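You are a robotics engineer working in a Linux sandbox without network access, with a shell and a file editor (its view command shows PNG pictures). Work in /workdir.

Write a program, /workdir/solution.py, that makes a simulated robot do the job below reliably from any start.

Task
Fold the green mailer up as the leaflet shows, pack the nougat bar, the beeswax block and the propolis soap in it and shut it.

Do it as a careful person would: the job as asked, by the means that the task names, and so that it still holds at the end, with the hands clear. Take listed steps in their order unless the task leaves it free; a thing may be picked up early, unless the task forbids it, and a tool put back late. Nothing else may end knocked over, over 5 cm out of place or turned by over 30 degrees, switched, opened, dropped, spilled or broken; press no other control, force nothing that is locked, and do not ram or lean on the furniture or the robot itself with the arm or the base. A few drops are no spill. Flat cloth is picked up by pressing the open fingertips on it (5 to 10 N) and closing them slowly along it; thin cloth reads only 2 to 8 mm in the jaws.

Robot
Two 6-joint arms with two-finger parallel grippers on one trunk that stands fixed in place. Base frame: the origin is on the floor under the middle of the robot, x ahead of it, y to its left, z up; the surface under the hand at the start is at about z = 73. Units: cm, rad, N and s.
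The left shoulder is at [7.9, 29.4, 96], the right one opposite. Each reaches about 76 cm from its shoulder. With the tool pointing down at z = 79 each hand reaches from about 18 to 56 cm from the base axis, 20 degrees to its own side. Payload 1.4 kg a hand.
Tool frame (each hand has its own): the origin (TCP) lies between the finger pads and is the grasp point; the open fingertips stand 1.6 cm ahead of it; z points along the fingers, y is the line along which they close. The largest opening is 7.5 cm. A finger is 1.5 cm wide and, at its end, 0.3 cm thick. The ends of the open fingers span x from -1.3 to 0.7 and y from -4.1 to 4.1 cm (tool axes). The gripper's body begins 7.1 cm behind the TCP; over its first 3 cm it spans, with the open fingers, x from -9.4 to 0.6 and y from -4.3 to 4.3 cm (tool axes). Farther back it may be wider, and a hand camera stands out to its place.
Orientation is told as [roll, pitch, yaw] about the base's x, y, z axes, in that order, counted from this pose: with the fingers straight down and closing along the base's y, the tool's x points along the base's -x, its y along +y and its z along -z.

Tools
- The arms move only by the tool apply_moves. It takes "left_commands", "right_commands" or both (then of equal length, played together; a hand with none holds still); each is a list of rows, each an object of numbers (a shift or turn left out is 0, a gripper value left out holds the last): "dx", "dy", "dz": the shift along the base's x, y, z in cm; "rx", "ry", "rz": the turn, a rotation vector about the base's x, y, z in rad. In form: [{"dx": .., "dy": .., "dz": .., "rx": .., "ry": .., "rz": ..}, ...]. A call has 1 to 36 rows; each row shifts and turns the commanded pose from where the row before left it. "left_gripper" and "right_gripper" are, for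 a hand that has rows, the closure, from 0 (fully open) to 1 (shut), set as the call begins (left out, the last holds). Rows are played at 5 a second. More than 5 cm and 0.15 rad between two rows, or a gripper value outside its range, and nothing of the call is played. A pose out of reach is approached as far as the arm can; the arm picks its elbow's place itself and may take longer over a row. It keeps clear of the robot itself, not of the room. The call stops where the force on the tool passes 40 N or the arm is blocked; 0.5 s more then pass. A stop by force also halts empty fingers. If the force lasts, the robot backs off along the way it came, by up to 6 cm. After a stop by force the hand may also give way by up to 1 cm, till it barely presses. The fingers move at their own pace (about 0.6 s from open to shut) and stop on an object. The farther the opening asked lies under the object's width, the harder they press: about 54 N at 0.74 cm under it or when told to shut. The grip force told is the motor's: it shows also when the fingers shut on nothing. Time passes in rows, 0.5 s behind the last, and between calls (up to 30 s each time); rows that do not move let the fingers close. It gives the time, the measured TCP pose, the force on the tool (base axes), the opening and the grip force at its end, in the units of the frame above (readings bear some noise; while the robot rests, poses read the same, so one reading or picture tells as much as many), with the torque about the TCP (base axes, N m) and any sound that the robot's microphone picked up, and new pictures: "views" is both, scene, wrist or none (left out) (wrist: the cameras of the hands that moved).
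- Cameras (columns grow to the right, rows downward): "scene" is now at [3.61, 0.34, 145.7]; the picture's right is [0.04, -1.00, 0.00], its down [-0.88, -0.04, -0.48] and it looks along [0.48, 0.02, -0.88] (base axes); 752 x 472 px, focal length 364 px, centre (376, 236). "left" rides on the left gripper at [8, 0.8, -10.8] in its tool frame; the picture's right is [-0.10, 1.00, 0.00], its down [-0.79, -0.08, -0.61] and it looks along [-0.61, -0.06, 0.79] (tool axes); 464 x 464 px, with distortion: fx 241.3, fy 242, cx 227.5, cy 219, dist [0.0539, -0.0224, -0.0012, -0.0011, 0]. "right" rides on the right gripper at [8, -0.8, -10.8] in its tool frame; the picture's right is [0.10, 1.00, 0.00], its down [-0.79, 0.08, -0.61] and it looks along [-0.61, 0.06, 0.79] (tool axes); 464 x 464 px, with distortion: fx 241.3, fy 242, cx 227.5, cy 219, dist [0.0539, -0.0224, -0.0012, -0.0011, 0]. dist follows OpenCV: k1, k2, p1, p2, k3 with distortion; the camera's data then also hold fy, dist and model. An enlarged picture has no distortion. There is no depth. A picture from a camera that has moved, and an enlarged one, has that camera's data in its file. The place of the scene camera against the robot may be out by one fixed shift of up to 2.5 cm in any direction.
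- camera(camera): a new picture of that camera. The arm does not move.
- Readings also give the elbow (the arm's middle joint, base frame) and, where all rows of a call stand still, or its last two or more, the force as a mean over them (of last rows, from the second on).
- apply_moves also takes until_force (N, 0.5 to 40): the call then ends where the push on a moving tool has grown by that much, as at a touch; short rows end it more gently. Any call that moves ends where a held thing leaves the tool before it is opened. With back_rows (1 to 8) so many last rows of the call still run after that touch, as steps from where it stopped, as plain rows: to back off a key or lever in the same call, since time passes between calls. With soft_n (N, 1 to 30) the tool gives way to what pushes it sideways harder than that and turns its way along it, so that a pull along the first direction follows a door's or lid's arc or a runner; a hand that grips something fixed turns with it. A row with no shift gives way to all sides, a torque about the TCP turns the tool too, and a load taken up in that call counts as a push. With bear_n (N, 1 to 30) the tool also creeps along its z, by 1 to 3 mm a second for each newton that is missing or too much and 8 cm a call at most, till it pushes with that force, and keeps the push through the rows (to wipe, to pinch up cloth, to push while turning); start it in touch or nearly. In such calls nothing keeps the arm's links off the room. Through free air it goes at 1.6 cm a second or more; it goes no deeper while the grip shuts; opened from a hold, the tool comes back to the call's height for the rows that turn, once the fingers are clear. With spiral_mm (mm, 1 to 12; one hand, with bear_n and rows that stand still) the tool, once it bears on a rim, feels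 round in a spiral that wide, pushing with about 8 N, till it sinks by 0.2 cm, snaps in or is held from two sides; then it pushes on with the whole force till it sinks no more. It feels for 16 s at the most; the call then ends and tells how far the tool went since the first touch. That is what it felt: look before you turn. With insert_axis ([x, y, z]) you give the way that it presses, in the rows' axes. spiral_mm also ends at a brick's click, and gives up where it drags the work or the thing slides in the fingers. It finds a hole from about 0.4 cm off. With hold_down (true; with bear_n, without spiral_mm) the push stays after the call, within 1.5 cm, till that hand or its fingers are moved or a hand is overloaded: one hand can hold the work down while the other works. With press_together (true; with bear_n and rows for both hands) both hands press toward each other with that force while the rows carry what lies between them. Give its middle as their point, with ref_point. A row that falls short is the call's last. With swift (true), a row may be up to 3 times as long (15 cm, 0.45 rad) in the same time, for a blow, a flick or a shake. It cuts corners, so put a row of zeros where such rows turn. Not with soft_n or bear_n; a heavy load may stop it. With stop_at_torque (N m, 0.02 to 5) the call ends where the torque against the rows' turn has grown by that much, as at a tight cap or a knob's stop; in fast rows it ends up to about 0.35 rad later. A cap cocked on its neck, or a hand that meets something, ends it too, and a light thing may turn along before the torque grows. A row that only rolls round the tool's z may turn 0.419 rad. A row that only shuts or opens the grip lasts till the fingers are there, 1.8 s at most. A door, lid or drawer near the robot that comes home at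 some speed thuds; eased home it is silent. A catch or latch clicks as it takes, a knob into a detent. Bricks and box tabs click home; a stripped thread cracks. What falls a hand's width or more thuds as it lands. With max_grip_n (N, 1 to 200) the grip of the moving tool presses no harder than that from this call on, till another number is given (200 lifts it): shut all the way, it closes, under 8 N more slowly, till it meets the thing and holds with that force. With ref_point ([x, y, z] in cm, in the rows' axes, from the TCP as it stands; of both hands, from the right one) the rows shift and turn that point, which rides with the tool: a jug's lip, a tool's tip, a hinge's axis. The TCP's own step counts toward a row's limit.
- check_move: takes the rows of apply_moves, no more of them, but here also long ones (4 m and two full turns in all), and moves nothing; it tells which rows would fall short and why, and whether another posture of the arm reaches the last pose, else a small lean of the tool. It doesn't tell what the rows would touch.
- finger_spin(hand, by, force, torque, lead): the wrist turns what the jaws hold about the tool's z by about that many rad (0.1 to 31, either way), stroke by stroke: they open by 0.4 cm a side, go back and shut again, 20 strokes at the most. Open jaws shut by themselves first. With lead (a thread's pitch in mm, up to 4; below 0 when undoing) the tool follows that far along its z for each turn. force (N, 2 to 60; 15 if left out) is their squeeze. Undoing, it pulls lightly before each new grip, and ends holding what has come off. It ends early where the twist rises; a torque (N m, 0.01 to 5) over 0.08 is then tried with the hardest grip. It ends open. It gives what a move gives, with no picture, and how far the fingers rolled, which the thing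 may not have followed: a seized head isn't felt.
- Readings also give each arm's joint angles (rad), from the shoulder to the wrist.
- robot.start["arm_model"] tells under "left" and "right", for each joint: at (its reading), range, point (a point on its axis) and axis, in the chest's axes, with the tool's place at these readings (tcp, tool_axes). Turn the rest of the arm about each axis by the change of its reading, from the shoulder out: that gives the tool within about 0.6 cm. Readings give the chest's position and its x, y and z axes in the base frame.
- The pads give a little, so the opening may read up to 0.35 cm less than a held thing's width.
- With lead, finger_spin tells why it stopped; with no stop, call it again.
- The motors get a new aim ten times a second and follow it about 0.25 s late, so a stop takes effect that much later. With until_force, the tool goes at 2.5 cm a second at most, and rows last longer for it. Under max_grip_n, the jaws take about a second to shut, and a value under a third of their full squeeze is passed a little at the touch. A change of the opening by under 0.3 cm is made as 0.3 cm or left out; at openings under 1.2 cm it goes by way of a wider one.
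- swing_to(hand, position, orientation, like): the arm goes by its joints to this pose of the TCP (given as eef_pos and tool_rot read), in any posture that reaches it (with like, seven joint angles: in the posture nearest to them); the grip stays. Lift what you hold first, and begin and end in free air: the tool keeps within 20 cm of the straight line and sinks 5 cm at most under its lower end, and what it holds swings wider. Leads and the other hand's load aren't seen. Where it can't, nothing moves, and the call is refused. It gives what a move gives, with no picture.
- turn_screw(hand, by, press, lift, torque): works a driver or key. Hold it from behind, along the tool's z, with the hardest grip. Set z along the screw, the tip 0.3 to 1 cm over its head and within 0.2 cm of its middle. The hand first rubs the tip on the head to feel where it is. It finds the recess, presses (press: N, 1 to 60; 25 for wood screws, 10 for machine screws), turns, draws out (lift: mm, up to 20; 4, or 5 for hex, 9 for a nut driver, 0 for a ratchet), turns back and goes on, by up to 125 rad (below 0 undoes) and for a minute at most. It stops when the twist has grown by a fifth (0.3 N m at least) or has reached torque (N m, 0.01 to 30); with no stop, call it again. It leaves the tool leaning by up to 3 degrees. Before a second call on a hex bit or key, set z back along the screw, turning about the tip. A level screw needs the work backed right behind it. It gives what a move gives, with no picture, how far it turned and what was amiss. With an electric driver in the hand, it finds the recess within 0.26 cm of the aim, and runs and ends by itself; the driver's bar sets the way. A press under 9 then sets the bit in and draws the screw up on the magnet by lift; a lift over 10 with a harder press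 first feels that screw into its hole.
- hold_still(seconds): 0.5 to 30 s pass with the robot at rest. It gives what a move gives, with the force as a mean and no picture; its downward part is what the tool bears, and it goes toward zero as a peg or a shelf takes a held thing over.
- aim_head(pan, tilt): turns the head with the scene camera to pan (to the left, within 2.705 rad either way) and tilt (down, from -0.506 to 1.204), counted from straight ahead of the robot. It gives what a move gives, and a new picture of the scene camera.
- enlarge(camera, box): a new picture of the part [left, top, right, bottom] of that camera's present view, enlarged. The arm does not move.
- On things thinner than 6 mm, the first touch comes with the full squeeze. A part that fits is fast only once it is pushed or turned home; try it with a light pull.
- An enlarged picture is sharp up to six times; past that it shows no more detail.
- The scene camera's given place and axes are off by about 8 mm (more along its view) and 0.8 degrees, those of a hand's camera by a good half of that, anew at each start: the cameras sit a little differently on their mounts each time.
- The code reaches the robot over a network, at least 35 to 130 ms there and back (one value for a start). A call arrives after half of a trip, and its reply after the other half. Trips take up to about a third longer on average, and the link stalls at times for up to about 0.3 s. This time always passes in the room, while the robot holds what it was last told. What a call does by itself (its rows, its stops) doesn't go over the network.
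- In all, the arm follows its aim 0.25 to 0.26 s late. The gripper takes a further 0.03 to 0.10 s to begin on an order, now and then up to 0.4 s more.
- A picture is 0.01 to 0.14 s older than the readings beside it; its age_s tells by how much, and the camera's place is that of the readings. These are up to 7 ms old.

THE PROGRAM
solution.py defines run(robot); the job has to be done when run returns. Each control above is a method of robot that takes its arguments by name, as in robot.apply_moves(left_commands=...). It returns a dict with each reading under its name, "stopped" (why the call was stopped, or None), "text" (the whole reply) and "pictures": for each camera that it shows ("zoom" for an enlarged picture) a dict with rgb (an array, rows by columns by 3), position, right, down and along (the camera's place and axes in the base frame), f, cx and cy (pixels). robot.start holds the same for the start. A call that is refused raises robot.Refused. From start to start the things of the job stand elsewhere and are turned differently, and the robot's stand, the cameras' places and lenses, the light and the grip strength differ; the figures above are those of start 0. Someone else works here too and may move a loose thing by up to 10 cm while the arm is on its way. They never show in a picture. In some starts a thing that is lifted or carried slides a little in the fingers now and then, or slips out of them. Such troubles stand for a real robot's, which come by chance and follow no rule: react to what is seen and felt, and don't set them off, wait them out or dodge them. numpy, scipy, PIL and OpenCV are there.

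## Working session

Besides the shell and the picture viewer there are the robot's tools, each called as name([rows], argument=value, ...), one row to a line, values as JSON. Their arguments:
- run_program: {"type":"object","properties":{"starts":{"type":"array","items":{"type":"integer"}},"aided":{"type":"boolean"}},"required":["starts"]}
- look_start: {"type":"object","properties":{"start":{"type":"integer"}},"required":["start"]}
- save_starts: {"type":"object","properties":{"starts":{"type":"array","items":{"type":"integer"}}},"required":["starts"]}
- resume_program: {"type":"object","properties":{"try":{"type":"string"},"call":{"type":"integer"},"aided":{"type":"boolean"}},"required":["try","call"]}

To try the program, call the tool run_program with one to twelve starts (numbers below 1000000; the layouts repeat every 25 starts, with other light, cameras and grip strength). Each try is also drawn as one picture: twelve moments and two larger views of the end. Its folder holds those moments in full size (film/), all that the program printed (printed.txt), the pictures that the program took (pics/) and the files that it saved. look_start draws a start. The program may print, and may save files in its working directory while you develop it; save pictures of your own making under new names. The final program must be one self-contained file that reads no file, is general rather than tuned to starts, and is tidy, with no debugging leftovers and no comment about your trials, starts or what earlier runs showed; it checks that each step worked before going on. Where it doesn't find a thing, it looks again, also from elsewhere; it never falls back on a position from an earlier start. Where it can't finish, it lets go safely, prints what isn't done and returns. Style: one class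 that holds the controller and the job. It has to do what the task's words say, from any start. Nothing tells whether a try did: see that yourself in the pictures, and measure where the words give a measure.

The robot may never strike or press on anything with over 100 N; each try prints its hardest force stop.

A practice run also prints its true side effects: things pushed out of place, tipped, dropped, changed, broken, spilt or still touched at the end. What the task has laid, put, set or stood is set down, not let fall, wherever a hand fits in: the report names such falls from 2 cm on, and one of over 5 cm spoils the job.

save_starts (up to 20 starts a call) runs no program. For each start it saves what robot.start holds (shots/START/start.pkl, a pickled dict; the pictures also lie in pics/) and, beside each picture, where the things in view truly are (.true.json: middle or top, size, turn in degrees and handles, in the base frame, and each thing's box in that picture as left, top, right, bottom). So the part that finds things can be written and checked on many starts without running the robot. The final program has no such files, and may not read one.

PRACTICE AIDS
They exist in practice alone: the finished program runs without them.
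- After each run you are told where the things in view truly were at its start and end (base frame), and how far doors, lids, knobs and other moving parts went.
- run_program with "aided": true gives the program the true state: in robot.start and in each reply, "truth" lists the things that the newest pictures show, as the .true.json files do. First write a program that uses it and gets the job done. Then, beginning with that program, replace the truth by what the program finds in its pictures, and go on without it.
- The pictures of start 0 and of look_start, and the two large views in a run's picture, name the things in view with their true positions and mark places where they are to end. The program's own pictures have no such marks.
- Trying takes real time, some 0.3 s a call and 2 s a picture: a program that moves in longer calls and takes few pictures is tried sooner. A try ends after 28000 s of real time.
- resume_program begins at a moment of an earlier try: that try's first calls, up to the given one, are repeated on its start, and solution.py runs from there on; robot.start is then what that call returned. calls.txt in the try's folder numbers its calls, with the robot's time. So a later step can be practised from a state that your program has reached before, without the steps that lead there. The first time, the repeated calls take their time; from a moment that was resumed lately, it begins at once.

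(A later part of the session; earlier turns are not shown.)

run_program(starts=[100,103,105,107,109,118], aided=true)

```text
start 100: the program ran to its end; ended at 710 s after 481 calls; force stops 0; side effects: none; picture: runs/156_start100/film.png
truly, at the start (base frame, cm): green mailer middle [33.2, 1.4, 73.1], turned -114.0 degrees; nougat bar middle [45.2, 22.1, 73.8], turned -7.0 degrees; green mailer inside top [33.6, 1.3, 73.3], turned -114.0 degrees; beeswax block middle [60.1, 24.6, 73.8], turned -47.0 degrees; propolis soap middle [29.1, -28.7, 73.9], turned -76.0 degrees; green mailer left front ear middle [30.9, 13.3, 73.1], turned to -0.0 degrees (shut 90.0, open 0.0); green mailer left outer wall middle [37.5, 11.3, 73.1], turned to -0.0 degrees (shut 90.0, open 0.0); green mailer left wall top middle [38.6, 13.8, 73.1], turned to -0.0 degrees (shut 90.0, open 0.0); green mailer right wall top middle [27.8, -10.9, 73.1], turned to -0.0 degrees (shut 90.0, open 0.0); green mailer right outer wall middle [28.9, -8.4, 73.1], turned to -0.0 degrees (shut 90.0, open 0.0); green mailer left inner wall middle [39.7, 16.2, 73.1], turned to 0.0 degrees (shut 90.0, open 0.0); green mailer front wall middle [26.8, 4.3, 73.1], turned to 0.0 degrees (shut 90.0, open 0.0); green mailer right inner wall middle [26.7, -13.3, 73.1], turned to 0.0 degrees (shut 90.0, open 0.0); green mailer right front ear middle [22.9, -4.9, 73.1], turned to -0.0 degrees (shut 90.0, open 0.0); green mailer right back ear middle [35.5, -10.5, 73.1], turned to 0.0 degrees (shut 90.0, open 0.0); green mailer left back ear middle [43.5, 7.8, 73.1], turned to 0.0 degrees (shut 90.0, open 0.0)
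truly, at the end (base frame, cm): green mailer middle [41.0, -0.5, 73.1], turned -90.0 degrees; nougat bar middle [44.2, -0.2, 74.1], turned -90.0 degrees; green mailer inside top [41.4, -0.5, 73.3], turned -90.0 degrees; beeswax block middle [39.4, 36.3, 73.8], turned -15.0 degrees; propolis soap middle [39.8, -37.1, 73.9], turned -165.0 degrees; green mailer left lid wing middle [47.0, 8.4, 82.3], turned to -0.2 degrees (shut 90.0, open 0.0); green mailer left wall top middle [41.1, 7.5, 77.9], turned to 93.6 degrees (shut 90.0, open 0.0); green mailer right lid wing middle [47.0, -9.4, 82.3], turned to -0.5 degrees (shut 90.0, open 0.0); green mailer right wall top middle [41.0, -8.5, 77.9], turned to 93.3 degrees (shut 90.0, open 0.0); green mailer left outer wall middle [41.1, 7.9, 75.6], turned to 89.4 degrees (shut 90.0, open 0.0); green mailer right outer wall middle [41.0, -8.8, 75.6], turned to 89.4 degrees (shut 90.0, open 0.0); green mailer left inner wall middle [41.1, 7.2, 75.6], turned to 85.5 degrees (shut 90.0, open 0.0); green mailer right inner wall middle [41.0, -8.1, 75.6], turned to 85.8 degrees (shut 90.0, open 0.0); green mailer lid middle [47.0, -0.5, 82.3], turned to -16.6 degrees (shut 90.0, open 0.0); green mailer front wall middle [36.4, -0.5, 75.5], turned to 89.5 degrees (shut 90.0, open 0.0); green mailer tuck flap middle [48.8, -0.5, 88.5], turned to 1.1 degrees (shut 90.0, open 0.0)
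truly, parts that move: green mailer left front ear turns from 90 (shut) to 0 (open) degrees: -0 at the start, -14.3 to 144.6 on the way, 89.3 at the end; green mailer left outer wall turns from 90 (shut) to 0 (open) degrees: -0 at the start, -0 to 90.6 on the way, 89.4 at the end; green mailer left wall top turns from 90 (shut) to 0 (open) degrees: -0 at the start, -0 to 99.6 on the way, 93.6 at the end; green mailer right wall top turns from 90 (shut) to 0 (open) degrees: -0 at the start, -0 to 95 on the way, 93.3 at the end; green mailer right outer wall turns from 90 (shut) to 0 (open) degrees: -0 at the start, -0 to 92.5 on the way, 89.4 at the end; green mailer left inner wall turns from 90 (shut) to 0 (open) degrees: 0 at the start, 0 to 110.8 on the way, 85.5 at the end; green mailer front wall turns from 90 (shut) to 0 (open) degrees: 0 at the start, 0 to 142.1 on the way, 89.5 at the end; green mailer right inner wall turns from 90 (shut) to 0 (open) degrees: 0 at the start, 0 to 110.3 on the way, 85.8 at the end
trying again: a step did not work after several tries
trying again: a step did not work after several tries
trying again: a step did not work after several tries
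trying again: a step did not work after several tries
stopped: a step did not work after several tries; not done: pack the beeswax block, pack the propolis soap, shut the mailer

start 103: the program ran to its end; ended at 738 s after 487 calls; force stops 0; side effects: none; picture: runs/156_start103/film.png
truly, at the start (base frame, cm): green mailer middle [38.0, -0.6, 73.1], turned -79.0 degrees; nougat bar middle [59.1, 16.4, 73.8], turned 119.0 degrees; green mailer inside top [38.3, -0.6, 73.3], turned -79.0 degrees; beeswax block middle [46.9, 19.9, 73.8], turned -128.0 degrees; propolis soap middle [57.5, -19.3, 73.9], turned 123.0 degrees; green mailer left inner wall middle [34.8, 15.2, 73.1], turned to 0.0 degrees (shut 90.0, open 0.0); green mailer left wall top middle [35.3, 12.6, 73.1], turned to -0.0 degrees (shut 90.0, open 0.0); green mailer left outer wall middle [35.8, 9.9, 73.1], turned to -0.0 degrees (shut 90.0, open 0.0); green mailer left back ear middle [42.8, 10.5, 73.1], turned to 0.0 degrees (shut 90.0, open 0.0); green mailer left front ear middle [29.2, 7.8, 73.1], turned to -0.0 degrees (shut 90.0, open 0.0); green mailer left lid wing middle [49.9, 10.8, 73.1], turned to 0.0 degrees (shut 90.0, open 0.0); green mailer front wall middle [31.1, -2.0, 73.1], turned to 0.0 degrees (shut 90.0, open 0.0); green mailer right front ear middle [33.1, -11.8, 73.1], turned to -0.0 degrees (shut 90.0, open 0.0); green mailer back wall middle [44.9, 0.8, 73.1], turned to -0.0 degrees (shut 90.0, open 0.0); green mailer right outer wall middle [40.1, -11.2, 73.1], turned to -0.0 degrees (shut 90.0, open 0.0); green mailer lid middle [51.6, 2.1, 73.1], turned to -0.0 degrees (shut 90.0, open 0.0)
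truly, at the end (base frame, cm): green mailer middle [40.7, 0.2, 73.1], turned -87.0 degrees; green mailer left wall top middle [40.3, 8.2, 77.9], turned to 94.0 degrees (shut 90.0, open 0.0); green mailer right wall top middle [41.0, -7.8, 77.9], turned to 93.6 degrees (shut 90.0, open 0.0); green mailer left outer wall middle [40.3, 8.5, 75.6], turned to 89.4 degrees (shut 90.0, open 0.0); green mailer left front ear middle [37.6, 8.1, 75.4], turned to 89.3 degrees (shut 90.0, open 0.0); green mailer right outer wall middle [41.1, -8.2, 75.6], turned to 89.4 degrees (shut 90.0, open 0.0); green mailer right front ear middle [38.3, -7.9, 75.4], turned to 89.3 degrees (shut 90.0, open 0.0); green mailer left inner wall middle [40.4, 7.8, 75.6], turned to 85.2 degrees (shut 90.0, open 0.0); green mailer left lid wing middle [40.4, 7.4, 76.1], turned to 88.6 degrees (shut 90.0, open 0.0); green mailer right inner wall middle [41.0, -7.4, 75.6], turned to 85.6 degrees (shut 90.0, open 0.0); green mailer right lid wing middle [41.1, -7.0, 76.0], turned to 88.6 degrees (shut 90.0, open 0.0); green mailer lid middle [40.8, 0.2, 77.7], turned to 91.5 degrees (shut 90.0, open 0.0); green mailer tuck flap middle [36.3, 0.0, 75.5], turned to 87.9 degrees (shut 90.0, open 0.0); green mailer front wall middle [36.0, 0.0, 75.5], turned to 89.4 degrees (shut 90.0, open 0.0); green mailer back wall middle [45.3, 0.4, 75.6], turned to 91.1 degrees (shut 90.0, open 0.0)
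truly, parts that move: green mailer left inner wall turns from 90 (shut) to 0 (open) degrees: 0 at the start, 0 to 113.8 on the way, 85.2 at the end; green mailer left wall top turns from 90 (shut) to 0 (open) degrees: -0 at the start, -0 to 99.5 on the way, 94 at the end; green mailer left outer wall turns from 90 (shut) to 0 (open) degrees: -0 at the start, -0 to 90.6 on the way, 89.4 at the end; green mailer left back ear turns from 90 (shut) to 0 (open) degrees: 0 at the start, -9.8 to 134.4 on the way, 89.3 at the end; green mailer left front ear turns from 90 (shut) to 0 (open) degrees: -0 at the start, -13.4 to 146.1 on the way, 89.3 at the end; green mailer left lid wing turns from 90 (shut) to 0 (open) degrees: 0 at the start, -4.1 to 136 on the way, 88.6 at the end; green mailer front wall turns from 90 (shut) to 0 (open) degrees: 0 at the start, 0 to 141.7 on the way, 89.4 at the end; green mailer right front ear turns from 90 (shut) to 0 (open) degrees: -0 at the start, -13.4 to 143.2 on the way, 89.3 at the end

start 105: the program ran to its end; ended at 161 s after 111 calls; force stops 0; side effects: none; picture: runs/156_start105/film.png
truly, at the start (base frame, cm): green mailer middle [28.6, 1.9, 73.1], turned -35.0 degrees; nougat bar middle [24.1, 32.1, 73.8], turned 110.0 degrees; green mailer inside top [28.8, 2.2, 73.3], turned -35.0 degrees; beeswax block middle [38.4, 32.1, 73.8], turned 17.0 degrees; propolis soap middle [19.1, -16.4, 73.9], turned 0.0 degrees; green mailer front wall middle [24.5, -3.8, 73.1], turned to 0.0 degrees (shut 90.0, open 0.0); green mailer right front ear middle [32.7, -9.5, 73.1], turned to -0.0 degrees (shut 90.0, open 0.0); green mailer back wall middle [32.6, 7.7, 73.1], turned to -0.0 degrees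 (shut 90.0, open 0.0); green mailer right outer wall middle [37.4, -4.3, 73.1], turned to -0.0 degrees (shut 90.0, open 0.0); green mailer left front ear middle [16.4, 2.0, 73.1], turned to -0.0 degrees (shut 90.0, open 0.0); green mailer left outer wall middle [19.8, 8.1, 73.1], turned to -0.0 degrees (shut 90.0, open 0.0); green mailer right wall top middle [39.6, -5.8, 73.1], turned to -0.0 degrees (shut 90.0, open 0.0); green mailer right back ear middle [40.7, 1.8, 73.1], turned to 0.0 degrees (shut 90.0, open 0.0); green mailer left wall top middle [17.5, 9.7, 73.1], turned to -0.0 degrees (shut 90.0, open 0.0); green mailer left back ear middle [24.4, 13.3, 73.1], turned to 0.0 degrees (shut 90.0, open 0.0); green mailer right inner wall middle [41.8, -7.3, 73.1], turned to 0.0 degrees (shut 90.0, open 0.0)
truly, at the end (base frame, cm): green mailer middle [28.6, 1.9, 73.1], turned -35.0 degrees; nougat bar middle [40.6, 45.4, 73.8], turned 165.0 degrees; green mailer inside top [28.8, 2.2, 73.3], turned -35.0 degrees; beeswax block middle [31.8, 36.6, 73.8], turned -16.0 degrees; propolis soap middle [19.1, -16.4, 73.9], turned 0.0 degrees; green mailer tuck flap middle [40.3, 18.7, 73.1], turned to -0.0 degrees (shut 90.0, open 0.0); green mailer left lid wing middle [29.3, 18.5, 73.1], turned to 0.0 degrees (shut 90.0, open 0.0); green mailer lid middle [36.6, 13.3, 73.1], turned to -0.0 degrees (shut 90.0, open 0.0); green mailer right front ear middle [32.7, -9.5, 73.1], turned to -0.0 degrees (shut 90.0, open 0.0); green mailer right lid wing middle [43.9, 8.3, 73.1], turned to 0.0 degrees (shut 90.0, open 0.0); green mailer left back ear middle [24.4, 13.3, 73.1], turned to 0.0 degrees (shut 90.0, open 0.0); green mailer back wall middle [32.6, 7.7,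 73.1], turned to -0.0 degrees (shut 90.0, open 0.0); green mailer right inner wall middle [41.8, -7.3, 73.1], turned to 0.0 degrees (shut 90.0, open 0.0); green mailer right wall top middle [39.6, -5.8, 73.1], turned to -0.0 degrees (shut 90.0, open 0.0); green mailer right outer wall middle [37.4, -4.3, 73.1], turned to -0.0 degrees (shut 90.0, open 0.0); green mailer right back ear middle [40.7, 1.8, 73.1], turned to 0.0 degrees (shut 90.0, open 0.0)
truly, parts that move: green mailer front wall turns from 90 (shut) to 0 (open) degrees: 0 at the start, 0 to 0 on the way, 0 at the end; green mailer right front ear turns from 90 (shut) to 0 (open) degrees: -0 at the start, -0 to -0 on the way, -0 at the end; green mailer back wall turns from 90 (shut) to 0 (open) degrees: -0 at the start, -0 to -0 on the way, -0 at the end; green mailer right outer wall turns from 90 (shut) to 0 (open) degrees: -0 at the start, -0 to -0 on the way, -0 at the end; green mailer left front ear turns from 90 (shut) to 0 (open) degrees: -0 at the start, -0 to -0 on the way, -0 at the end; green mailer left outer wall turns from 90 (shut) to 0 (open) degrees: -0 at the start, -0 to -0 on the way, -0 at the end; green mailer right wall top turns from 90 (shut) to 0 (open) degrees: -0 at the start, -0 to -0 on the way, -0 at the end; green mailer right back ear turns from 90 (shut) to 0 (open) degrees: 0 at the start, 0 to 0 on the way, 0 at the end
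trying again: the propolis soap is not to be seen
stopped: the propolis soap is not to be seen; not done: fold the mailer, pack the nougat bar, pack the beeswax block, pack the propolis soap, shut the mailer

start 107: the program ran to its end; ended at 629 s after 438 calls; force stops 0; side effects: none; picture: runs/156_start107/film.png
truly, at the start (base frame, cm): green mailer middle [55.6, 11.7, 73.1], turned 114.0 degrees; nougat bar middle [50.1, 41.1, 73.8], turned 12.0 degrees; green mailer inside top [55.2, 11.6, 73.3], turned 114.0 degrees; beeswax block middle [39.9, 31.5, 73.8], turned 146.0 degrees; propolis soap middle [44.3, -8.9, 73.9], turned -162.0 degrees; green mailer tuck flap middle [36.8, 3.5, 73.1], turned to -0.0 degrees (shut 90.0, open 0.0); green mailer lid middle [42.8, 6.1, 73.1], turned to -0.0 degrees (shut 90.0, open 0.0); green mailer left lid wing middle [46.3, -2.0, 73.1], turned to 0.0 degrees (shut 90.0, open 0.0); green mailer right lid wing middle [39.2, 14.3, 73.1], turned to 0.0 degrees (shut 90.0, open 0.0); green mailer back wall middle [49.1, 8.9, 73.1], turned to -0.0 degrees (shut 90.0, open 0.0); green mailer right back ear middle [45.3, 18.1, 73.1], turned to 0.0 degrees (shut 90.0, open 0.0); green mailer right inner wall middle [49.1, 26.5, 73.1], turned to 0.0 degrees (shut 90.0, open 0.0); green mailer left back ear middle [53.3, -0.2, 73.1], turned to 0.0 degrees (shut 90.0, open 0.0); green mailer right wall top middle [50.2, 24.1, 73.1], turned to -0.0 degrees (shut 90.0, open 0.0); green mailer right outer wall middle [51.3, 21.6, 73.1], turned to -0.0 degrees (shut 90.0, open 0.0); green mailer left outer wall middle [59.9, 1.9, 73.1], turned to -0.0 degrees (shut 90.0, open 0.0)
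truly, at the end (base frame, cm): green mailer middle [41.5, 0.2, 73.1], turned -90.0 degrees; nougat bar middle [50.1, 41.1, 73.8], turned 12.0 degrees; green mailer inside top [41.9, 0.2, 73.3], turned -90.0 degrees; beeswax block middle [38.9, 36.9, 73.8], turned 166.0 degrees; propolis soap middle [39.8, -36.3, 73.9], turned -164.0 degrees; green mailer right wall top middle [41.5, -7.8, 77.9], turned to 92.1 degrees (shut 90.0, open 0.0); green mailer right lid wing middle [47.6, -8.7, 82.3], turned to -1.1 degrees (shut 90.0, open 0.0); green mailer left wall top middle [41.4, 8.2, 77.9], turned to 93.2 degrees (shut 90.0, open 0.0); green mailer left lid wing middle [47.5, 9.1, 82.3], turned to -1.2 degrees (shut 90.0, open 0.0); green mailer right outer wall middle [41.5, -8.2, 75.6], turned to 89.4 degrees (shut 90.0, open 0.0); green mailer left front ear middle [38.8, 8.2, 75.4], turned to 89.3 degrees (shut 90.0, open 0.0); green mailer left outer wall middle [41.4, 8.5, 75.6], turned to 89.4 degrees (shut 90.0, open 0.0); green mailer right inner wall middle [41.5, -7.5, 75.6], turned to 87.0 degrees (shut 90.0, open 0.0); green mailer left inner wall middle [41.4, 7.8, 75.6], turned to 85.9 degrees (shut 90.0, open 0.0); green mailer left back ear middle [44.1, 8.2, 75.4], turned to 89.3 degrees (shut 90.0, open 0.0); green mailer front wall middle [36.8, 0.2, 75.5], turned to 90.0 degrees (shut 90.0, open 0.0)
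truly, parts that move: green mailer tuck flap turns from 90 (shut) to 0 (open) degrees: -0 at the start, -0.1 to 1.2 on the way, 1.2 at the end; green mailer lid turns from 90 (shut) to 0 (open) degrees: -0 at the start, -40.6 to 2.1 on the way, -17 at the end; green mailer left lid wing turns from 90 (shut) to 0 (open) degrees: 0 at the start, -2 to 0 on the way, -1.2 at the end; green mailer right lid wing turns from 90 (shut) to 0 (open) degrees: 0 at the start, -1.2 to 0.1 on the way, -1.1 at the end; green mailer back wall turns from 90 (shut) to 0 (open) degrees: -0 at the start, -0 to 139 on the way, 89.5 at the end; green mailer right back ear turns from 90 (shut) to 0 (open) degrees: 0 at the start, -10.4 to 130.1 on the way, 88.1 at the end; green mailer right inner wall turns from 90 (shut) to 0 (open) degrees: 0 at the start, 0 to 110.2 on the way, 87 at the end; green mailer left back ear turns from 90 (shut) to 0 (open) degrees: 0 at the start, -7.6 to 136.6 on the way, 89.3 at the end
trying again: a step did not work after several tries
trying again: a step did not work after several tries
trying again: a step did not work after several tries
trying again: a step did not work after several tries
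stopped: a step did not work after several tries; not done: pack the nougat bar, pack the beeswax block, pack the propolis soap, shut the mailer

start 109: the program ran to its end; ended at 633 s after 430 calls; force stops 0; side effects: none; picture: runs/156_start109/film.png
truly, at the start (base frame, cm): green mailer middle [51.2, 11.7, 73.1], turned 64.0 degrees; nougat bar middle [48.0, 30.2, 73.8], turned -8.0 degrees; green mailer inside top [50.8, 11.8, 73.3], turned 64.0 degrees; beeswax block middle [48.7, 41.6, 73.8], turned -50.0 degrees; propolis soap middle [40.2, -19.7, 73.9], turned -135.0 degrees; green mailer left lid wing middle [34.7, 9.7, 73.1], turned to 0.0 degrees (shut 90.0, open 0.0); green mailer left back ear middle [40.7, 5.7, 73.1], turned to 0.0 degrees (shut 90.0, open 0.0); green mailer left inner wall middle [44.2, -2.9, 73.1], turned to 0.0 degrees (shut 90.0, open 0.0); green mailer left wall top middle [45.4, -0.5, 73.1], turned to -0.0 degrees (shut 90.0, open 0.0); green mailer left outer wall middle [46.5, 2.0, 73.1], turned to -0.0 degrees (shut 90.0, open 0.0); green mailer lid middle [38.6, 17.7, 73.1], turned to -0.0 degrees (shut 90.0, open 0.0); green mailer tuck flap middle [32.7, 20.5, 73.1], turned to -0.0 degrees (shut 90.0, open 0.0); green mailer left front ear middle [53.1, -0.3, 73.1], turned to -0.0 degrees (shut 90.0, open 0.0); green mailer back wall middle [44.8, 14.7, 73.1], turned to -0.0 degrees (shut 90.0, open 0.0); green mailer front wall middle [57.5, 8.6, 73.1], turned to 0.0 degrees (shut 90.0, open 0.0); green mailer right lid wing middle [42.4, 25.7, 73.1], turned to 0.0 degrees (shut 90.0, open 0.0)
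truly, at the end (base frame, cm): green mailer middle [41.6, 0.6, 73.1], turned -89.0 degrees; nougat bar middle [36.6, 37.2, 73.8], turned -15.0 degrees; green mailer inside top [42.0, 0.6, 73.3], turned -89.0 degrees; beeswax block middle [48.7, 41.6, 73.8], turned -50.0 degrees; propolis soap middle [40.2, -36.3, 73.9], turned -165.0 degrees; green mailer left lid wing middle [47.3, 9.6, 82.3], turned to -0.7 degrees (shut 90.0, open 0.0); green mailer left wall top middle [41.5, 8.7, 77.9], turned to 93.3 degrees (shut 90.0, open 0.0); green mailer right lid wing middle [47.6, -8.2, 82.3], turned to -0.6 degrees (shut 90.0, open 0.0); green mailer right wall top middle [41.7, -7.4, 77.9], turned to 92.2 degrees (shut 90.0, open 0.0); green mailer left outer wall middle [41.5, 9.0, 75.6], turned to 89.4 degrees (shut 90.0, open 0.0); green mailer left front ear middle [38.8, 8.6, 75.4], turned to 89.4 degrees (shut 90.0, open 0.0); green mailer right outer wall middle [41.7, -7.7, 75.6], turned to 89.4 degrees (shut 90.0, open 0.0); green mailer left inner wall middle [41.5, 8.3, 75.6], turned to 85.8 degrees (shut 90.0, open 0.0); green mailer right inner wall middle [41.7, -7.0, 75.6], turned to 86.9 degrees (shut 90.0, open 0.0); green mailer lid middle [47.4, 0.7, 82.3], turned to -15.5 degrees (shut 90.0, open 0.0); green mailer front wall middle [36.9, 0.6, 75.5], turned to 90.2 degrees (shut 90.0, open 0.0)
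truly, parts that move: green mailer left lid wing turns from 90 (shut) to 0 (open) degrees: 0 at the start, -3.6 to 0.2 on the way, -0.7 at the end; green mailer left back ear turns from 90 (shut) to 0 (open) degrees: 0 at the start, -3.3 to 140 on the way, 89.4 at the end; green mailer left inner wall turns from 90 (shut) to 0 (open) degrees: 0 at the start, 0 to 109.8 on the way, 85.8 at the end; green mailer left wall top turns from 90 (shut) to 0 (open) degrees: -0 at the start, -0 to 99.8 on the way, 93.3 at the end; green mailer left outer wall turns from 90 (shut) to 0 (open) degrees: -0 at the start, -0.1 to 90.6 on the way, 89.4 at the end; green mailer lid turns from 90 (shut) to 0 (open) degrees: -0 at the start, -38.5 to 2.3 on the way, -15.5 at the end; green mailer tuck flap turns from 90 (shut) to 0 (open) degrees: -0 at the start, -0 to 1.2 on the way, 1.2 at the end; green mailer left front ear turns from 90 (shut) to 0 (open) degrees: -0 at the start, -14.4 to 147.2 on the way, 89.4 at the end
trying again: a step did not work after several tries
trying again: a step did not work after several tries
trying again: a step did not work after several tries
trying again: a step did not work after several tries
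stopped: a step did not work after several tries; not done: pack the nougat bar, pack the beeswax block, pack the propolis soap, shut the mailer

start 118: the program ran to its end; ended at 655 s after 434 calls; force stops 0; side effects: none; picture: runs/156_start118/film.png
truly, at the start (base frame, cm): green mailer middle [47.8, -5.4, 73.1], turned 9.0 degrees; nougat bar middle [63.6, 17.9, 73.8], turned -167.0 degrees; green mailer inside top [47.7, -5.0, 73.3], turned 9.0 degrees; beeswax block middle [50.0, 23.9, 73.8], turned -156.0 degrees; propolis soap middle [42.7, -33.5, 73.9], turned 118.0 degrees; green mailer left front ear middle [38.9, -13.7, 73.1], turned to -0.0 degrees (shut 90.0, open 0.0); green mailer left wall top middle [34.4, -7.4, 73.1], turned to -0.0 degrees (shut 90.0, open 0.0); green mailer left outer wall middle [37.1, -7.0, 73.1], turned to -0.0 degrees (shut 90.0, open 0.0); green mailer left inner wall middle [31.8, -7.8, 73.1], turned to 0.0 degrees (shut 90.0, open 0.0); green mailer front wall middle [48.8, -12.4, 73.1], turned to 0.0 degrees (shut 90.0, open 0.0); green mailer left back ear middle [36.9, -0.1, 73.1], turned to 0.0 degrees (shut 90.0, open 0.0); green mailer back wall middle [46.7, 1.6, 73.1], turned to -0.0 degrees (shut 90.0, open 0.0); green mailer left lid wing middle [36.9, 7.1, 73.1], turned to 0.0 degrees (shut 90.0, open 0.0); green mailer right front ear middle [58.6, -10.8, 73.1], turned to -0.0 degrees (shut 90.0, open 0.0); green mailer right outer wall middle [58.4, -3.8, 73.1], turned to -0.0 degrees (shut 90.0, open 0.0); green mailer lid middle [45.7, 8.4, 73.1], turned to -0.0 degrees (shut 90.0, open 0.0)
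truly, at the end (base frame, cm): green mailer middle [40.7, -0.6, 73.1], turned -91.0 degrees; nougat bar middle [39.9, 47.8, 73.8], turned 164.0 degrees; green mailer inside top [41.1, -0.6, 73.3], turned -91.0 degrees; beeswax block middle [40.0, 36.0, 73.8], turned 164.0 degrees; propolis soap middle [39.1, -37.1, 73.9], turned -166.0 degrees; green mailer right lid wing middle [46.6, -9.6, 82.3], turned to -0.9 degrees (shut 90.0, open 0.0); green mailer left lid wing middle [46.8, 8.2, 82.3], turned to -0.8 degrees (shut 90.0, open 0.0); green mailer right wall top middle [40.6, -8.7, 77.9], turned to 92.7 degrees (shut 90.0, open 0.0); green mailer left wall top middle [40.7, 7.4, 77.9], turned to 93.6 degrees (shut 90.0, open 0.0); green mailer left outer wall middle [40.7, 7.7, 75.6], turned to 89.4 degrees (shut 90.0, open 0.0); green mailer right outer wall middle [40.6, -9.0, 75.6], turned to 89.4 degrees (shut 90.0, open 0.0); green mailer left front ear middle [38.1, 7.4, 75.4], turned to 89.4 degrees (shut 90.0, open 0.0); green mailer right inner wall middle [40.6, -8.3, 75.6], turned to 86.4 degrees (shut 90.0, open 0.0); green mailer left inner wall middle [40.7, 7.0, 75.6], turned to 85.5 degrees (shut 90.0, open 0.0); green mailer left back ear middle [43.4, 7.3, 75.4], turned to 89.3 degrees (shut 90.0, open 0.0); green mailer lid middle [46.7, -0.7, 82.2], turned to -16.6 degrees (shut 90.0, open 0.0)
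truly, parts that move: green mailer left front ear turns from 90 (shut) to 0 (open) degrees: -0 at the start, -13.9 to 139.1 on the way, 89.4 at the end; green mailer left wall top turns from 90 (shut) to 0 (open) degrees: -0 at the start, -0 to 99.4 on the way, 93.6 at the end; green mailer left outer wall turns from 90 (shut) to 0 (open) degrees: -0 at the start, -0 to 90.6 on the way, 89.4 at the end; green mailer left inner wall turns from 90 (shut) to 0 (open) degrees: 0 at the start, 0 to 109.7 on the way, 85.5 at the end; green mailer front wall turns from 90 (shut) to 0 (open) degrees: 0 at the start, 0 to 142.1 on the way, 90 at the end; green mailer left back ear turns from 90 (shut) to 0 (open) degrees: 0 at the start, -5.9 to 138.4 on the way, 89.3 at the end; green mailer back wall turns from 90 (shut) to 0 (open) degrees: -0 at the start, -0 to 138 on the way, 89.5 at the end; green mailer left lid wing turns from 90 (shut) to 0 (open) degrees: 0 at the start, -3.3 to 0.2 on the way, -0.8 at the end
trying again: a step did not work after several tries
trying again: a step did not work after several tries
trying again: a step did not work after several tries
trying again: a step did not work after several tries
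stopped: a step did not work after several tries; not done: pack the nougat bar, pack the beeswax block, pack the propolis soap, shut the mailer
```

```bash
cd /workdir && ls runs | tail -12 && wc -l src/*.py && grep -n "def " src/*.py | cut -c1-150
```

```text
152_start123
153_start123
154_start121
155_start116
155_start121
155_start123
156_start100
156_start103
156_start105
156_start107
156_start109
156_start118
   186 src/a_head.py
   203 src/b_motion.py
   489 src/c_vision.py
   175 src/d_goods.py
   494 src/e_fold.py
   346 src/f_shut.py
    21 src/x_collect.py
   127 src/x_dev.py
     4 src/y_run.py
  2045 total
src/a_head.py:73:def sin(angle):
src/a_head.py:77:def cos(angle):
src/a_head.py:81:def wrap(angle, period=360):
src/a_head.py:85:def unit(vectors):
src/a_head.py:89:def rotation(vector):
src/a_head.py:93:def rotation_vector(matrix):
src/a_head.py:97:def squared_up(axes):
src/a_head.py:102:def table_frame(x, y, yaw):
src/a_head.py:106:def shifted(pose, by):
src/a_head.py:110:def swung(pose, centre, axis, angle):
src/a_head.py:116:def blank_panels():
src/a_head.py:118:    def whole(half):
src/a_head.py:154:    def __init__(self, robot):
src/b_motion.py:3:    def read(self, side, name):
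src/b_motion.py:6:    def joints(self, side):
src/b_motion.py:9:    def forward(self, side, joints):
src/b_motion.py:21:    def inverse(self, side, pose, joints):
src/b_motion.py:35:    def posture(self, side, pose):
src/b_motion.py:42:    def room(self, side, poses):
src/b_motion.py:45:    def read_pose(self, side):
src/b_motion.py:50:    def true_pose(self, side):
src/b_motion.py:55:    def point(self, u, v, z, frame=None):
src/b_motion.py:59:    def at(self, side, u, v, z, out=0, away=0, cam=-90, finger=0, push=(0, 0, 0), frame=None):
src/b_motion.py:74:    def tip(self, side):
src/b_motion.py:79:    def plan(self, paths, step, rows):
src/b_motion.py:81:        def stretch(side):
src/b_motion.py:103:    def commands(plans):
src/b_motion.py:107:    def anchor(self, side):
src/b_motion.py:115:    def play(self, plans, **options):
src/b_motion.py:131:    def move(self, paths, jaws=None, grip=None, step=3.0, rows=1, carrying=False, **options):
src/b_motion.py:160:    def way_ahead(self, side, path):
src/b_motion.py:165:    def gap(self, side, pose):
src/b_motion.py:169:    def go(self, side, *waypoints, **options):
src/b_motion.py:173:    def set_jaws(self, side, opening, grip=FULL_GRIP, rows=3):
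src/b_motion.py:176:    def swing_path(self, side, goal):
src/b_motion.py:185:    def swing(self, goals, **options):
src/b_motion.py:188:    def reachable(self, paths):
src/b_motion.py:194:    def stand_aside(self):
src/b_motion.py:199:    def ready(self, *sides, **options):
src/c_vision.py:3:    def view(self, picture, place, axes):
src/c_vision.py:14:    def given_pose(picture):
src/c_vision.py:18:    def scene_camera(self, given, error):
src/c_vision.py:21:    def hand_camera(self, side, given, error):
src/c_vision.py:27:    def scene_view(self, top_left=None, bottom_right=None):
src/c_vision.py:43:    def hand_view(self, side):
src/c_vision.py:51:    def project(view, points):
src/c_vision.py:65:    def pixel_values(image, pixels):
src/c_vision.py:68:    def from_above(self, view, image, corner, shape, cell, height=0.0):
src/c_vision.py:76:    def shadow(view, polygons, corner, shape, cell, height=0.0):
src/c_vision.py:85:    def card_or_wood(self, view):
src/c_vision.py:92:    def card_from_above(self, view, corner, shape, cell):
src/c_vision.py:102:    def sample_blank(self):
src/c_vision.py:122:    def panel_under(self, flat):
src/c_vision.py:126:    def placements(self, box):
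src/c_vision.py:139:    def outlines(self, box):
src/c_vision.py:142:    def edges(self, box, eye, chosen=slice(None), thickness=CARD):
src/c_vision.py:151:    def card_on_rays(self, box, eye, points):
src/c_vision.py:160:    def visible_edges(self, view, box):
src/c_vision.py:177:    def match_edges(self, view, box, reach, beyond):
src/c_vision.py:189:    def agreement(self, view, box):
src/c_vision.py:196:    def cut_edges_seen(self, view, lines, box):
src/c_vision.py:202:    def search_mailer(self, view, box, yaws, corner, shape, cell):
src/c_vision.py:217:    def refine(self, view, box, keys, reaches):
src/c_vision.py:224:            def misses(change):
src/c_vision.py:238:    def find_mailer(self, turned=75):
src/c_vision.py:247:    def note_backdrop(self):
src/c_vision.py:255:    def mailer_view(self):
src/c_vision.py:260:    def track(self, view, box, ranges):
src/c_vision.py:269:        def score(box):
src/c_vision.py:274:        def scanned(box, key, values):
src/c_vision.py:277:        def matched(box, reach):
src/c_vision.py:283:        def settled(box):
src/c_vision.py:297:    def look(self, ranges=None, **expected):
src/c_vision.py:312:    def update_frame(self):
src/c_vision.py:318:    def block_outline(x, y, yaw, size):
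src/c_vision.py:326:    def marked(view, name):
src/c_vision.py:340:    def block_fits(self, view, marked, near, extent, cell, yaws):
src/c_vision.py:360:    def find_good(self, view, name, middle, extent, least=0.6):
src/c_vision.py:362:        def refined(good):
src/c_vision.py:376:    def locate_camera(self, view, reaches):
src/c_vision.py:378:        def moved(change):
src/c_vision.py:388:            def misses(change):
src/c_vision.py:398:    def roughly_aligned(self, view):
src/c_vision.py:408:            def values(image, offset):
src/c_vision.py:418:    def sighting(self, camera, given, view, reaches):
src/c_vision.py:429:    def solve_errors(self):
src/c_vision.py:435:        def misses(values):
src/c_vision.py:466:    def calibrate(self, stations):
src/d_goods.py:4:    def locate_good(self, name):
src/d_goods.py:22:    def grasp_pose(self, grasp, place, z=0.55, back=0.0):
src/d_goods.py:29:    def grasps(self, good, for_packing):
src/d_goods.py:47:    def choose_grasp(self, good, for_packing):
src/d_goods.py:57:    def approach(self, name, for_packing):
src/d_goods.py:59:        def lies_as_before(seen):
src/d_goods.py:85:    def take(self, name, grasp):
src/d_goods.py:96:    def release(self, play):
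src/d_goods.py:101:    def put_back(self):
src/d_goods.py:113:    def carry_good(self, name, grasp, path, step=3.0):
src/d_goods.py:120:    def swept_points(self):
src/d_goods.py:128:    def out_of_the_way(self, x, y, size):
src/d_goods.py:131:    def parking_path(self, name, grasp):
src/d_goods.py:151:    def park(self, name):
src/d_goods.py:166:    def clear_table(self):
src/d_goods.py:170:        def well_placed(name):
src/e_fold.py:4:    def box_place(self):
src/e_fold.py:7:    def sideways_place(self):
src/e_fold.py:11:    def drag_poses(self, side, track, away, cam):
src/e_fold.py:20:    def drag_paths(self, start, end):
src/e_fold.py:26:        def cost(pair):
src/e_fold.py:46:    def drag_blank(self):
src/e_fold.py:71:    def look_for_blank(self):
src/e_fold.py:75:    def lies_sideways(self, slack=1.0):
src/e_fold.py:78:    def lay_sideways(self, slack=1.0):
src/e_fold.py:85:    def press_down(self, side, u, out, push):
src/e_fold.py:91:    def lift_off(self, *sides):
src/e_fold.py:97:    def behind_wall(angle, radius, out, stiffness=0):
src/e_fold.py:104:    def lift_front_edge(self, depth):
src/e_fold.py:108:        def pad(u, v, z, force=0.0, angle=0):
src/e_fold.py:111:        def lifted(angle, force=7.5, radius=14.05):
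src/e_fold.py:127:    def fold_front_wall(self):
src/e_fold.py:149:    def fold_back_wall(self):
src/e_fold.py:172:    def look_at_ends(self):
src/e_fold.py:175:    def fold_ends(self):
src/e_fold.py:179:    def carry_box(self, side, grip, goal):
src/e_fold.py:184:        def poses(share, lift=0.0):
src/e_fold.py:188:        def above(pose, z):
src/e_fold.py:199:    def turn_box(self):
src/e_fold.py:208:    def face_front(self):
src/e_fold.py:214:    def lift_box_to(self, goal):
src/e_fold.py:221:    def slide_box_to(self, goal):
src/e_fold.py:223:        def beside(*stages):
src/e_fold.py:236:    def centre_box(self, slack=(1.5, 2.5, 7)):
src/e_fold.py:238:        def bring():
src/e_fold.py:248:    def on_front_wall(angle, radius=1.6):
src/e_fold.py:252:    def take_front_wall(self, side):
src/e_fold.py:260:    def leave_front_wall(self, side, angle=HELD_WALL):
src/e_fold.py:264:    def fold_ear(self, side, end):
src/e_fold.py:268:        def behind(angle, radius=3.1):
src/e_fold.py:278:    def fold_ears(self, side):
src/e_fold.py:291:    def raise_side(self, side):
src/e_fold.py:307:    def look_at_walls(self):
src/e_fold.py:313:    def fold_ears_and_sides(self):
src/e_fold.py:314:        def folded(side, with_wall):
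src/e_fold.py:319:        def fold(side, with_wall):
src/e_fold.py:333:    def side_at(side, outer, top, inner, ears):
src/e_fold.py:338:    def straddle(self, side, outer, inner, away):
src/e_fold.py:345:    def stand_side_up(self, side):
src/e_fold.py:353:    def roll_side(self, side):
src/e_fold.py:361:    def cage_side(self, side):
src/e_fold.py:365:    def pinch_side(self, side, out=0, away=-22):
src/e_fold.py:370:    def right_wall(self, side, end):
src/e_fold.py:372:        def on_ear(wall):
src/e_fold.py:376:        def turned_in(wall, force):
src/e_fold.py:394:    def step_back(self, side, opening):
src/e_fold.py:401:    def square_walls(self, side):
src/e_fold.py:412:    def push_tab_home(self, side):
src/e_fold.py:414:        def tilted(tilt, torque, force=17):
src/e_fold.py:427:    def lock_side(self, side):
src/e_fold.py:461:    def look_at_sides(self):
src/e_fold.py:475:    def seat_sides(self):
src/e_fold.py:477:        def both(u, z, force=0):
src/e_fold.py:487:    def lock_sides(self):
src/e_fold.py:488:        def lock_next():
src/f_shut.py:4:    def in_box(self, name):
src/f_shut.py:12:    def nudge_back(self, side):
src/f_shut.py:19:    def pack(self, name):
src/f_shut.py:32:        def over(u, v, z):
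src/f_shut.py:53:    def pack_goods(self):
src/f_shut.py:60:    def lid_frame(self, lid, flap=None):
src/f_shut.py:67:    def on_wing(self, side, lid, wing, out, reach, height, back=0):
src/f_shut.py:73:    def fold_lid_parts(self):
src/f_shut.py:75:        def holding(side, lid, wing, back=0):
src/f_shut.py:78:        def folding(side, lid, wing, off=0):
src/f_shut.py:81:        def on_flap(lid, flap, back=0, u=3.5):
src/f_shut.py:84:        def overfold(side):
src/f_shut.py:121:    def look_at_open_lid(self):
src/f_shut.py:124:    def crease_lid(self):
src/f_shut.py:125:        def creased():
src/f_shut.py:130:    def look_from_side(self, side, ranges):
src/f_shut.py:136:    def look_at_lid(self, lid=45, flap=60):
src/f_shut.py:143:    def lid_profile(lid, flap):
src/f_shut.py:149:    def paddle(self, side, lid, u, off=0.0):
src/f_shut.py:157:    def lower_lid(self, squeeze):
src/f_shut.py:159:        def both(*stages, **options):
src/f_shut.py:175:    def wedge(self, lid, flap, reach=2.9, gap=0.0, opening=4.4, effort=17.0, down=2.0, bias=0.0):
src/f_shut.py:187:    def backstop(self, force=0.0, v=5.25):
src/f_shut.py:191:    def straddle_flap(self):
src/f_shut.py:199:    def take_over_lid(self):
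src/f_shut.py:205:    def catch_lid(self):
src/f_shut.py:217:    def tuck_flap(self):
src/f_shut.py:240:    def press_lid(self):
src/f_shut.py:249:    def flap_is_in(self):
src/f_shut.py:252:    def shut_lid(self):
src/f_shut.py:253:        def close():
src/f_shut.py:275:    def check_place(self, limit, ranges=None, **expected):
src/f_shut.py:283:    def withdraw(self, side, distance, spread=0):
src/f_shut.py:289:    def let_go(self):
src/f_shut.py:301:    def attempt(self, step):
src/f_shut.py:307:    def repeat(self, step, done, look_again, tries=3):
src/f_shut.py:321:    def survey(self):
src/f_shut.py:332:    def recalibrate(self):
src/f_shut.py:335:    def stages(self):
src/f_shut.py:340:    def work(self):
src/x_collect.py:2:def run(robot):
src/x_collect.py:6:        def __getattr__(s,n):
src/x_collect.py:7:            def f(**k):
src/x_dev.py:4:def P_(*a):
src/x_dev.py:6:def r_(a,n=1): return np.round(np.asarray(a,float),n).tolist()
src/x_dev.py:12:    def __init__(s,rb,n): s.rb=rb; s.n=n; s.tr={}; s.fresh=set(); s.Refused=rb.Refused; s.start=rb.start; s.note(rb.start); s.t=0
src/x_dev.py:13:    def note(s,r):
src/x_dev.py:18:    def __getattr__(s,n):
src/x_dev.py:19:        def f(**k):
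src/x_dev.py:30:def who():
src/x_dev.py:35:    def truth(s,ranges=()):
src/x_dev.py:46:    def track(s,view,box,ranges):
src/x_dev.py:50:    def look(s,ranges=None,**e):
src/x_dev.py:52:    def look_from_side(s,*a):
src/x_dev.py:54:    def find_good(s,view,name,*a,**k):
src/x_dev.py:58:    def move(s,paths,*a,**k):
src/x_dev.py:71:    def ready(s,*sides,**k):
src/x_dev.py:76:    def walls(s,tag):
src/x_dev.py:82:    def right_wall(s,side,end):
src/x_dev.py:84:    def push_tab_home(s,*a):
src/x_dev.py:86:    def roll_side(s,side):
src/x_dev.py:88:    def solve_errors(s):
src/x_dev.py:90:    def let_go(s):
src/x_dev.py:94:    def stages(s):
src/x_dev.py:95:        def wrapped(f):
src/x_dev.py:96:            def g():
src/x_dev.py:108:def plain(o):
src/x_dev.py:113:def rich(o):
src/x_dev.py:118:def run(robot):
src/y_run.py:3:def run(robot):
```

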